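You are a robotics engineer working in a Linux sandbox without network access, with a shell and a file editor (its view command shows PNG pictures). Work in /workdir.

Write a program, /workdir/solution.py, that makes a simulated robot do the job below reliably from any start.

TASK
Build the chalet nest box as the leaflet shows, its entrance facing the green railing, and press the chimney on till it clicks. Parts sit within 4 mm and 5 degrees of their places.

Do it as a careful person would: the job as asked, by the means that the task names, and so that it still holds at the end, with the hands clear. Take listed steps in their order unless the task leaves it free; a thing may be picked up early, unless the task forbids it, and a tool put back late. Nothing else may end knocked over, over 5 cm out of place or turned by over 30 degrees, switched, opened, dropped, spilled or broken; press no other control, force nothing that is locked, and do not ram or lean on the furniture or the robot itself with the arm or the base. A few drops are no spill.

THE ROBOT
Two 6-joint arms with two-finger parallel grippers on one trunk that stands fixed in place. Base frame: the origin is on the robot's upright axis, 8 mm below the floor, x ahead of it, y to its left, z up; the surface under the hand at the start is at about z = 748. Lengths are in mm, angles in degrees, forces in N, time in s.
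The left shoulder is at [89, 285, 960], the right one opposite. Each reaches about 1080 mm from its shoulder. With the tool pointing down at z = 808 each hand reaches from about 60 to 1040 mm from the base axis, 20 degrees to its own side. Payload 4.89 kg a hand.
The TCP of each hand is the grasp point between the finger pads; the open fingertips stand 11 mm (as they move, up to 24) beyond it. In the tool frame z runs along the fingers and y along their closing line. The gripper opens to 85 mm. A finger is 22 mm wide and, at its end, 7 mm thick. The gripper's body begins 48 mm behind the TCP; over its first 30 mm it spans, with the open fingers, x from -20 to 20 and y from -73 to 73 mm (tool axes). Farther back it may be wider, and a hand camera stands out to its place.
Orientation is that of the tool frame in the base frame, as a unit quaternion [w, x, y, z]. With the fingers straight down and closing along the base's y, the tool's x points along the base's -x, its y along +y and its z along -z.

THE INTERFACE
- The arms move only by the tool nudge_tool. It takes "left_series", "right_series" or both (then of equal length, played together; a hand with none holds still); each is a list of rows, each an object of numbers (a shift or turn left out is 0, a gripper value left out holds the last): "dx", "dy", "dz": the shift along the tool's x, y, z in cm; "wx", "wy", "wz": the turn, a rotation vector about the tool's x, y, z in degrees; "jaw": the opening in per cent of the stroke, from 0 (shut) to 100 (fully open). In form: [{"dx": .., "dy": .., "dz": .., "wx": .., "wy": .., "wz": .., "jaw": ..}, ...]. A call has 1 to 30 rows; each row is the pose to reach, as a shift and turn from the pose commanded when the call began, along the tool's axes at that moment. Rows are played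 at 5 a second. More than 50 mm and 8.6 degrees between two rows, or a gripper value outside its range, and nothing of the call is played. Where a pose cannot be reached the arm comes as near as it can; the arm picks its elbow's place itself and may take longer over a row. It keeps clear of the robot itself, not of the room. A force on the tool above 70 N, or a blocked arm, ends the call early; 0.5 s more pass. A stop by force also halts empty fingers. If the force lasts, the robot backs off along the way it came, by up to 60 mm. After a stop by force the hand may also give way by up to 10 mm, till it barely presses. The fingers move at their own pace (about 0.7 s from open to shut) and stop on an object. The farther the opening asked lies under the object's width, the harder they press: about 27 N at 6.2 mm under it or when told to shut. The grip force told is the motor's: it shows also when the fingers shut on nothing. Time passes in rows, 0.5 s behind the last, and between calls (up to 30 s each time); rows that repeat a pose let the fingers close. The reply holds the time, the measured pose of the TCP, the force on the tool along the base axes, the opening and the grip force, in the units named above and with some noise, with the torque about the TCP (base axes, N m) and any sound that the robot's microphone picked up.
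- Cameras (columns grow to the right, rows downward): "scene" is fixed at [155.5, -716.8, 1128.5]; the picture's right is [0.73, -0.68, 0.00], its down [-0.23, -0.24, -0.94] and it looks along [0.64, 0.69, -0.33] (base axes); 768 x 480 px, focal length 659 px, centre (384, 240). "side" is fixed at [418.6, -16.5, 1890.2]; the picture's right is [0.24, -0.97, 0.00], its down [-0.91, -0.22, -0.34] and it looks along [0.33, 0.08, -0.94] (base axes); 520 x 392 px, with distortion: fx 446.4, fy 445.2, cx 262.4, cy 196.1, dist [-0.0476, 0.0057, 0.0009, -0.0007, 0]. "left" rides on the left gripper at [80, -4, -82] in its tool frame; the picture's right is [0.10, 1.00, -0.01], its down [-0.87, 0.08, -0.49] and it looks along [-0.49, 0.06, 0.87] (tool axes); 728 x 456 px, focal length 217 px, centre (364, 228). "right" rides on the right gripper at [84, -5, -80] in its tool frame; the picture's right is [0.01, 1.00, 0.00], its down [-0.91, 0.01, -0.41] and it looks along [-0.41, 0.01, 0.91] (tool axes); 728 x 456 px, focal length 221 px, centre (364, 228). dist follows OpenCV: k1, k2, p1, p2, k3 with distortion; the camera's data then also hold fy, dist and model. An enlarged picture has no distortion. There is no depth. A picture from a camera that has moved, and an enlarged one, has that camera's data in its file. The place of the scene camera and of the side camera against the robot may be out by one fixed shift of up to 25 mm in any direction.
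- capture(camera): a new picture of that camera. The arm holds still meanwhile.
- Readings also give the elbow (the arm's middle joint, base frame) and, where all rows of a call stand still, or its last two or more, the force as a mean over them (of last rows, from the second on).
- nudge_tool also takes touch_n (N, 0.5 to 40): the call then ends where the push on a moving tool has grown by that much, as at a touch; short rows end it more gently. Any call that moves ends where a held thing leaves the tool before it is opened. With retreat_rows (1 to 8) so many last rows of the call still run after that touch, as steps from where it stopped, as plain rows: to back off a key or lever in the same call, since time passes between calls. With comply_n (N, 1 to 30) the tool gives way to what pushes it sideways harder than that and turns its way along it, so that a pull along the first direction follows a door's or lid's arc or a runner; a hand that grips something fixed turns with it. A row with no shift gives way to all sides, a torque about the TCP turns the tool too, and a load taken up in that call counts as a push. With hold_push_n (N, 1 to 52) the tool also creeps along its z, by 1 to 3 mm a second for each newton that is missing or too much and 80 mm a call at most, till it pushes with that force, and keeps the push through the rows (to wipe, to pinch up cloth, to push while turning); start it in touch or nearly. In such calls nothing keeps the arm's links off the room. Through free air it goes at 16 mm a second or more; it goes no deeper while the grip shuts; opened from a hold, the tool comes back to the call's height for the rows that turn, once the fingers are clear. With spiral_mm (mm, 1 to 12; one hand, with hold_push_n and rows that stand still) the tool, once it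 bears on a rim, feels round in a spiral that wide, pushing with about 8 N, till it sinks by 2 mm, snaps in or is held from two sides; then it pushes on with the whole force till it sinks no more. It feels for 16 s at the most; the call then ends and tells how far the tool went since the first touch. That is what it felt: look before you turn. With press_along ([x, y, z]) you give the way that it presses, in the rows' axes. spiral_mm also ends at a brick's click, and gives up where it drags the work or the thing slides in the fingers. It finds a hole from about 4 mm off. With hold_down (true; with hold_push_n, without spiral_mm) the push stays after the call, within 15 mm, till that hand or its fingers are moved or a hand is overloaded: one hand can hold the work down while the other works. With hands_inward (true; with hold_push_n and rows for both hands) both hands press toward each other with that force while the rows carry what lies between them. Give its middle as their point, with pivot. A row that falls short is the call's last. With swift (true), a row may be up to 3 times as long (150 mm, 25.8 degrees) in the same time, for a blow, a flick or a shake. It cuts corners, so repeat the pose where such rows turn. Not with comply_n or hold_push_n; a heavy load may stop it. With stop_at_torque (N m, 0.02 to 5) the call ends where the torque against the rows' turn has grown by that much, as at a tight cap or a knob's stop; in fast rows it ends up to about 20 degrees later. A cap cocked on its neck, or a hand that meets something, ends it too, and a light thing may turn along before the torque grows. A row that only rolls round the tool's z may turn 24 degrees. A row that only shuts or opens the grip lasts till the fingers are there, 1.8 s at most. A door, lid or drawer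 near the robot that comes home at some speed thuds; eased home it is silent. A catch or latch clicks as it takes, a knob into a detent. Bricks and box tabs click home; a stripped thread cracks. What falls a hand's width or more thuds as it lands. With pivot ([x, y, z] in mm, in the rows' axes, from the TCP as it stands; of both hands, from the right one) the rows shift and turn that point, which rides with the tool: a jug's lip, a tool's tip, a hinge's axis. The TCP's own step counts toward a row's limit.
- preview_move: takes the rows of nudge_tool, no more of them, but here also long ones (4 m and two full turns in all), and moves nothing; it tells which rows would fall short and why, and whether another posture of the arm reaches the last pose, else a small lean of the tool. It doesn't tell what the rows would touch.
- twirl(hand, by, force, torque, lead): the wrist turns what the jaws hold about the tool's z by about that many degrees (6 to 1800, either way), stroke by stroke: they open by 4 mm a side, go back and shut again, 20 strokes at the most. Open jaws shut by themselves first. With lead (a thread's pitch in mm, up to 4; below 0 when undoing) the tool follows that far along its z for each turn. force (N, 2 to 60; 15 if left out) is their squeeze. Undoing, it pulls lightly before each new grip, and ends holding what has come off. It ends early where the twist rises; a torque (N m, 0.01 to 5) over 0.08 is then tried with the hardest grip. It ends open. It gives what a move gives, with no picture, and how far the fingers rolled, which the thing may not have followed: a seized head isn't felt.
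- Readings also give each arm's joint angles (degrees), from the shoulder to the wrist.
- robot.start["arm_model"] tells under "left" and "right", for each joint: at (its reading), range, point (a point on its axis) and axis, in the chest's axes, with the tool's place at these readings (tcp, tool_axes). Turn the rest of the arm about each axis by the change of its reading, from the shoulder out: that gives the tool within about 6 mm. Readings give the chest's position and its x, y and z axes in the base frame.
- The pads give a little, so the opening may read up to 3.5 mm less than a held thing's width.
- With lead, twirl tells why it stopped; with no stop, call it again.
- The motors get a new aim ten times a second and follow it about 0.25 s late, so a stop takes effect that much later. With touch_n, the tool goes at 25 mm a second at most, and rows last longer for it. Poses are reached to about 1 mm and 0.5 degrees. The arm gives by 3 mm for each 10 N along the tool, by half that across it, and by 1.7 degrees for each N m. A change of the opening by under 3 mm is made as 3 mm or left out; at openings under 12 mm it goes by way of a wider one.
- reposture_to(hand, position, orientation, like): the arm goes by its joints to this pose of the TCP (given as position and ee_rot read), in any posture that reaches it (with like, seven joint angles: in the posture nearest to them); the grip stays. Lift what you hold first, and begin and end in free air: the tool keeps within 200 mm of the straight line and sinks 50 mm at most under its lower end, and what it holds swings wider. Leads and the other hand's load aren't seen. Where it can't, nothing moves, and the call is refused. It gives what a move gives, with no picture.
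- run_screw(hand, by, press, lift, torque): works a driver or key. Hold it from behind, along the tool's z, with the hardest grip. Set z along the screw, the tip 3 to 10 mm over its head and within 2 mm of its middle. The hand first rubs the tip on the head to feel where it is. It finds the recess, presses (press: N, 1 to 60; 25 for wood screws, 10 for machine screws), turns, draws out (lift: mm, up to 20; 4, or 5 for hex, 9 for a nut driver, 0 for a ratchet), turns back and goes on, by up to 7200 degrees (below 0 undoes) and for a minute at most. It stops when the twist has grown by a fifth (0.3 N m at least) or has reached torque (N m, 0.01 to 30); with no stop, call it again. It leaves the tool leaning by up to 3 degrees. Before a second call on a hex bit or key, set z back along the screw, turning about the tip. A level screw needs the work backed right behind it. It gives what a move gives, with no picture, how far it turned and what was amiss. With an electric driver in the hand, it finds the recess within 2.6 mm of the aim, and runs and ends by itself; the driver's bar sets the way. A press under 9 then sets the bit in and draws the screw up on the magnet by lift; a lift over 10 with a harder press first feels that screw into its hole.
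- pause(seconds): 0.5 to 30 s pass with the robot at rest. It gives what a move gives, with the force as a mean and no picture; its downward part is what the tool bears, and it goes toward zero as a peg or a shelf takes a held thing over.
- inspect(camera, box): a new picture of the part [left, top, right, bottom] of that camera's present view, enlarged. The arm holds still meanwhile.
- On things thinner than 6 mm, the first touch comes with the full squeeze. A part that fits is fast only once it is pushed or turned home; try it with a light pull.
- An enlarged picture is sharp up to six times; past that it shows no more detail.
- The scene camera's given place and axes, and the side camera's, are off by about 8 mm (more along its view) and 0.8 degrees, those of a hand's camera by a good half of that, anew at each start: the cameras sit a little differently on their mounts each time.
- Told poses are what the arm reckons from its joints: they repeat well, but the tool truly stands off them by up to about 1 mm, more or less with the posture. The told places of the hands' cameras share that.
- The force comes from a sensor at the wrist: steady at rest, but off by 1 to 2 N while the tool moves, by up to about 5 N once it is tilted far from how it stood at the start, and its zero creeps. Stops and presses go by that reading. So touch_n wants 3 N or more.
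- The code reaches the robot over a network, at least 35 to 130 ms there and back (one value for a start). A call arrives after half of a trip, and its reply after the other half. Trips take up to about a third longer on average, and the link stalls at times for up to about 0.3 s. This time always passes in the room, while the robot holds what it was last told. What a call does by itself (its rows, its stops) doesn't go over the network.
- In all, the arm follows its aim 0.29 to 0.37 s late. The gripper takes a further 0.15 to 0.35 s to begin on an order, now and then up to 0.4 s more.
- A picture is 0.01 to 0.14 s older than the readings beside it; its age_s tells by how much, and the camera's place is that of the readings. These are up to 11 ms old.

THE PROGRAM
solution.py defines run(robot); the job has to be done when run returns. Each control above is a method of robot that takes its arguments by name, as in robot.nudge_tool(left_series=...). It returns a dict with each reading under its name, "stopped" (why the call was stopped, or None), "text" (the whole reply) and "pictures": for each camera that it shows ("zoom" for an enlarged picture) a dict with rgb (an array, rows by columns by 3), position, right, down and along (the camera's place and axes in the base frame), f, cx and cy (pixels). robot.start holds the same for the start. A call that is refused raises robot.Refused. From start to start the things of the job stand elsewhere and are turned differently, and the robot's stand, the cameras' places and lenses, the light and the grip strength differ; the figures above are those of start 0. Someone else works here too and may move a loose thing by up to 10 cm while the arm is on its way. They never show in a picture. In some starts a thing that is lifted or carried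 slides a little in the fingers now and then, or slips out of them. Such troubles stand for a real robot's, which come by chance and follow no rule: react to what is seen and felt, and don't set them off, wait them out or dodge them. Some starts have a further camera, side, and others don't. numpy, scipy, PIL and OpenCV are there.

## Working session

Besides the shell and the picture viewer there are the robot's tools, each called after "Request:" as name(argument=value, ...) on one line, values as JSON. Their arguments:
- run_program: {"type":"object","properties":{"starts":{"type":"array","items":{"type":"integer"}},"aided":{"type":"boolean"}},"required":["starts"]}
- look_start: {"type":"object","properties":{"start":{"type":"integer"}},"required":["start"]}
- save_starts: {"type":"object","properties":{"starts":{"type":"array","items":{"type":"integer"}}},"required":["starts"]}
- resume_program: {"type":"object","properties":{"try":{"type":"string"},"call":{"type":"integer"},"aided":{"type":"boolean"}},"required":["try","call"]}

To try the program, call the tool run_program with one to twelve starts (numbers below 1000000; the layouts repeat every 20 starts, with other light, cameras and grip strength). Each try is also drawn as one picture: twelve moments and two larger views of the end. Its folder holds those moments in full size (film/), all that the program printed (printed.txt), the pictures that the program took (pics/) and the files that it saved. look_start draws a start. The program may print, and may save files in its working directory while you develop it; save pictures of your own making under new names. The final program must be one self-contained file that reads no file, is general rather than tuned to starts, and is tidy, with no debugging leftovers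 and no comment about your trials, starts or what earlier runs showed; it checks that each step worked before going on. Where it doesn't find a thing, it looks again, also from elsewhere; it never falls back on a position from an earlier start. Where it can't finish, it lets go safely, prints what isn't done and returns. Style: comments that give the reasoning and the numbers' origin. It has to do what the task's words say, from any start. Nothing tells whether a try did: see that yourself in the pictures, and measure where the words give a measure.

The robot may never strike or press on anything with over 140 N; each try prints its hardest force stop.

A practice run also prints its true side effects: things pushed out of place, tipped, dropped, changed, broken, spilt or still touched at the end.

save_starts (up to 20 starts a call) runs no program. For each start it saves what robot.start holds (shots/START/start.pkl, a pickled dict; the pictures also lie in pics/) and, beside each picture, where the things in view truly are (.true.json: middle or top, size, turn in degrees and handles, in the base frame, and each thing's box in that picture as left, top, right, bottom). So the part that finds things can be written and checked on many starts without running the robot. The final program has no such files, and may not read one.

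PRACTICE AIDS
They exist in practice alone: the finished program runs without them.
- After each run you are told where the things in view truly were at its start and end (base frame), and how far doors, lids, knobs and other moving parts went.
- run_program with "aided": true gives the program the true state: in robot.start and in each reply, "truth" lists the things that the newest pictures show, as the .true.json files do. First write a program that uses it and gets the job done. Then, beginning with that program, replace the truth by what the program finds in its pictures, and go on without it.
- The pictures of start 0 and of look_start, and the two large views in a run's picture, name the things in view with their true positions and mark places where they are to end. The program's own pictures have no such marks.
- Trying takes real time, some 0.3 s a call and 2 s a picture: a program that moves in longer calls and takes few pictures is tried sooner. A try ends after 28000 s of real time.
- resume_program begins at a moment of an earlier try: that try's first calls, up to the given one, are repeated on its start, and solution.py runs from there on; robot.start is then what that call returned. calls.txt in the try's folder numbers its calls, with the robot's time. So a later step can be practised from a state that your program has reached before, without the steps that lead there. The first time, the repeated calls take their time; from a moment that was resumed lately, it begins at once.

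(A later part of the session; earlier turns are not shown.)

```bash
cd /workdir && sed -n 2260,2386p solution.py
```

```text
            return False
        # A part that rests on a rim is 6 mm or more too high at that end.  The chimney is yet to be pressed on.
        if self.sits(seen, place, 9 if kind == "chimney" else 4):
            self.built.append(self.kit.body(kind, place))
        else:
            self.loose.append(seen)
        return True

    def recheck(self, pictures):
        """Confirm anew the parts that nothing rests on, and those under any that fail."""
        while self.built:
            count, top = len(self.built), max(body.pose[2, 3] for body in self.built)
            for body in list(self.built):
                if body.kind == "roof board" or (body.pose[2, 3] > top - 1 and not self.clicked()):
                    self.built.remove(body)
                    self.confirm(body.kind, body.pose, pictures)
            if len(self.built) == count:
                break

    def clicked(self):
        return any(arm.clicks for arm in self.arms)

    def press_chimney(self):
        """Press on the cap with shut fingers, harder each time, until the catch has clicked."""
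        chimney = self.grown_box()[-1]
        top = apply(chimney.pose, chimney.shape.high * UP)
        options = list(pokes(self.arms, top + 10 * UP, self.obstacles(), yaws=(0,)))
        if not options:
            raise Trouble("no hand reaches the chimney's cap")
        _, arm, tool = min(options, key=lambda option: option[0])
        tool = shift(z=-10) @ tool
        self.travel(arm, shift(z=30) @ tool)
        arm.grip(0)
        arm.go(shift(z=-3) @ tool, step=3, touch_n=TOUCH)
        for force in (20, 35, 52, 52):    # push fits take 5 to 45 N
            arm.play([arm.aim] * 15, hold_push_n=force, press_along=(-tool[2, :3]).tolist())
            arm.aim = arm.pose
            if self.clicked():
                break
        arm.move(shift(z=50) @ tool, step=10)
        if not self.clicked():
            raise Trouble("the chimney has not clicked", top)

    # ---- the job ----

    def advance(self, kind, place):
        """Do what brings the next part nearer to its place."""
        if not any(body.kind == "chimney" for body in self.built):
            for arm in self.arms:
                arm.clicks = 0
        if not self.holder():
            if not self.built and not any(map(self.over_floor, self.loose)):
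                self.turn_floor()
            self.take(self.choose(kind))
        arm = self.holder()
        if on_foot_and_top(inverse(arm.held.pose)):
            arm = self.hand_over(arm)
        if arm.held.kind != kind or any(map(self.over_floor, self.loose)):
            return self.set_aside(arm)
        hold = Hold(0, inverse(arm.held.pose), arm.gap - 2)
        cost, twist = placing_cost(arm, kind, self.floor.pose @ place, hold, self.obstacles())
        if cost >= NO_WAY or tilt(hold.tool) < 115:
            return self.set_aside(arm)
        if not self.seat(arm, place @ twist):
            self.set_aside(arm)
            raise Trouble(f"the {kind} would not go in", self.floor.middle)
        self.let_go(arm, (self.floor.pose @ place)[:3, 2] * (JOINT_DEPTH[kind] + ABOVE))
        if not self.confirm(kind, place, [self.look(arm)]):
            raise Trouble(f"the {kind} is not to be seen at its place", self.floor.middle)

    def look_again(self, spot):
        """See how things stand round a spot."""
        pictures = self.look_round(np.r_[spot[:2], self.table[2, 3]])
        at_box = self.floor.distance([np.r_[spot[:2], self.floor.middle[2]]])[0] < 60
        for kind, place in self.steps_left()[:1]:
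            if at_box and kind in self.missing():    # it may have fallen into its place
                self.confirm(kind, place, pictures)
        self.take_stock(pictures)
        if at_box:
            self.recheck(pictures)

    def build(self):
        """Go on from whatever is seen, for as long as that still leads anywhere."""
        self.survey()
        spot, most, rounds = None, 0, 0
        while rounds < PATIENCE:
            try:
                if spot is not None:
                    self.look_again(spot)
                elif self.steps_left():
                    self.advance(*self.steps_left()[0])
                else:
                    self.press_chimney()
                    self.look_again(self.floor.middle)
                    if not self.steps_left():
                        return
                spot = None
            except (Trouble, self.robot.Refused) as trouble:
                print(f"{trouble}; going on from there")
                spot = getattr(trouble, "spot", None)
            most, rounds = (len(self.built), 0) if len(self.built) > most else (most, rounds + 1)
        raise Trouble("no try has led further")

    def wind_up(self):
        """Leave the hands empty and clear of the work."""
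        for arm in self.arms:
            with contextlib.suppress(Trouble, self.robot.Refused):
                if arm.held:
                    self.set_aside(arm)
            with contextlib.suppress(Trouble, self.robot.Refused):
                if arm.held:    # then it is set down right here, on whatever is under it
                    drop = arm.load().corners[:, 2].min() - self.table[2, 3] + 6
                    arm.go(shift(z=-drop) @ arm.aim, step=5, touch_n=2 * TOUCH)
                    self.let_go(arm, HOVER * UP)
                self.park(arm)


def run(robot):
    builder = Builder(robot)
    try:
        builder.build()
        print("The nest box is built, and its chimney has clicked.")
    except (Trouble, robot.Refused) as trouble:
        left = [kind for kind, _ in builder.steps_left()] if builder.kit else ["everything"]
        print(f"Not finished: {trouble}. Still to do: {', '.join(left) or 'pressing the chimney home'}.")
    if builder.kit:
        builder.wind_up()
```

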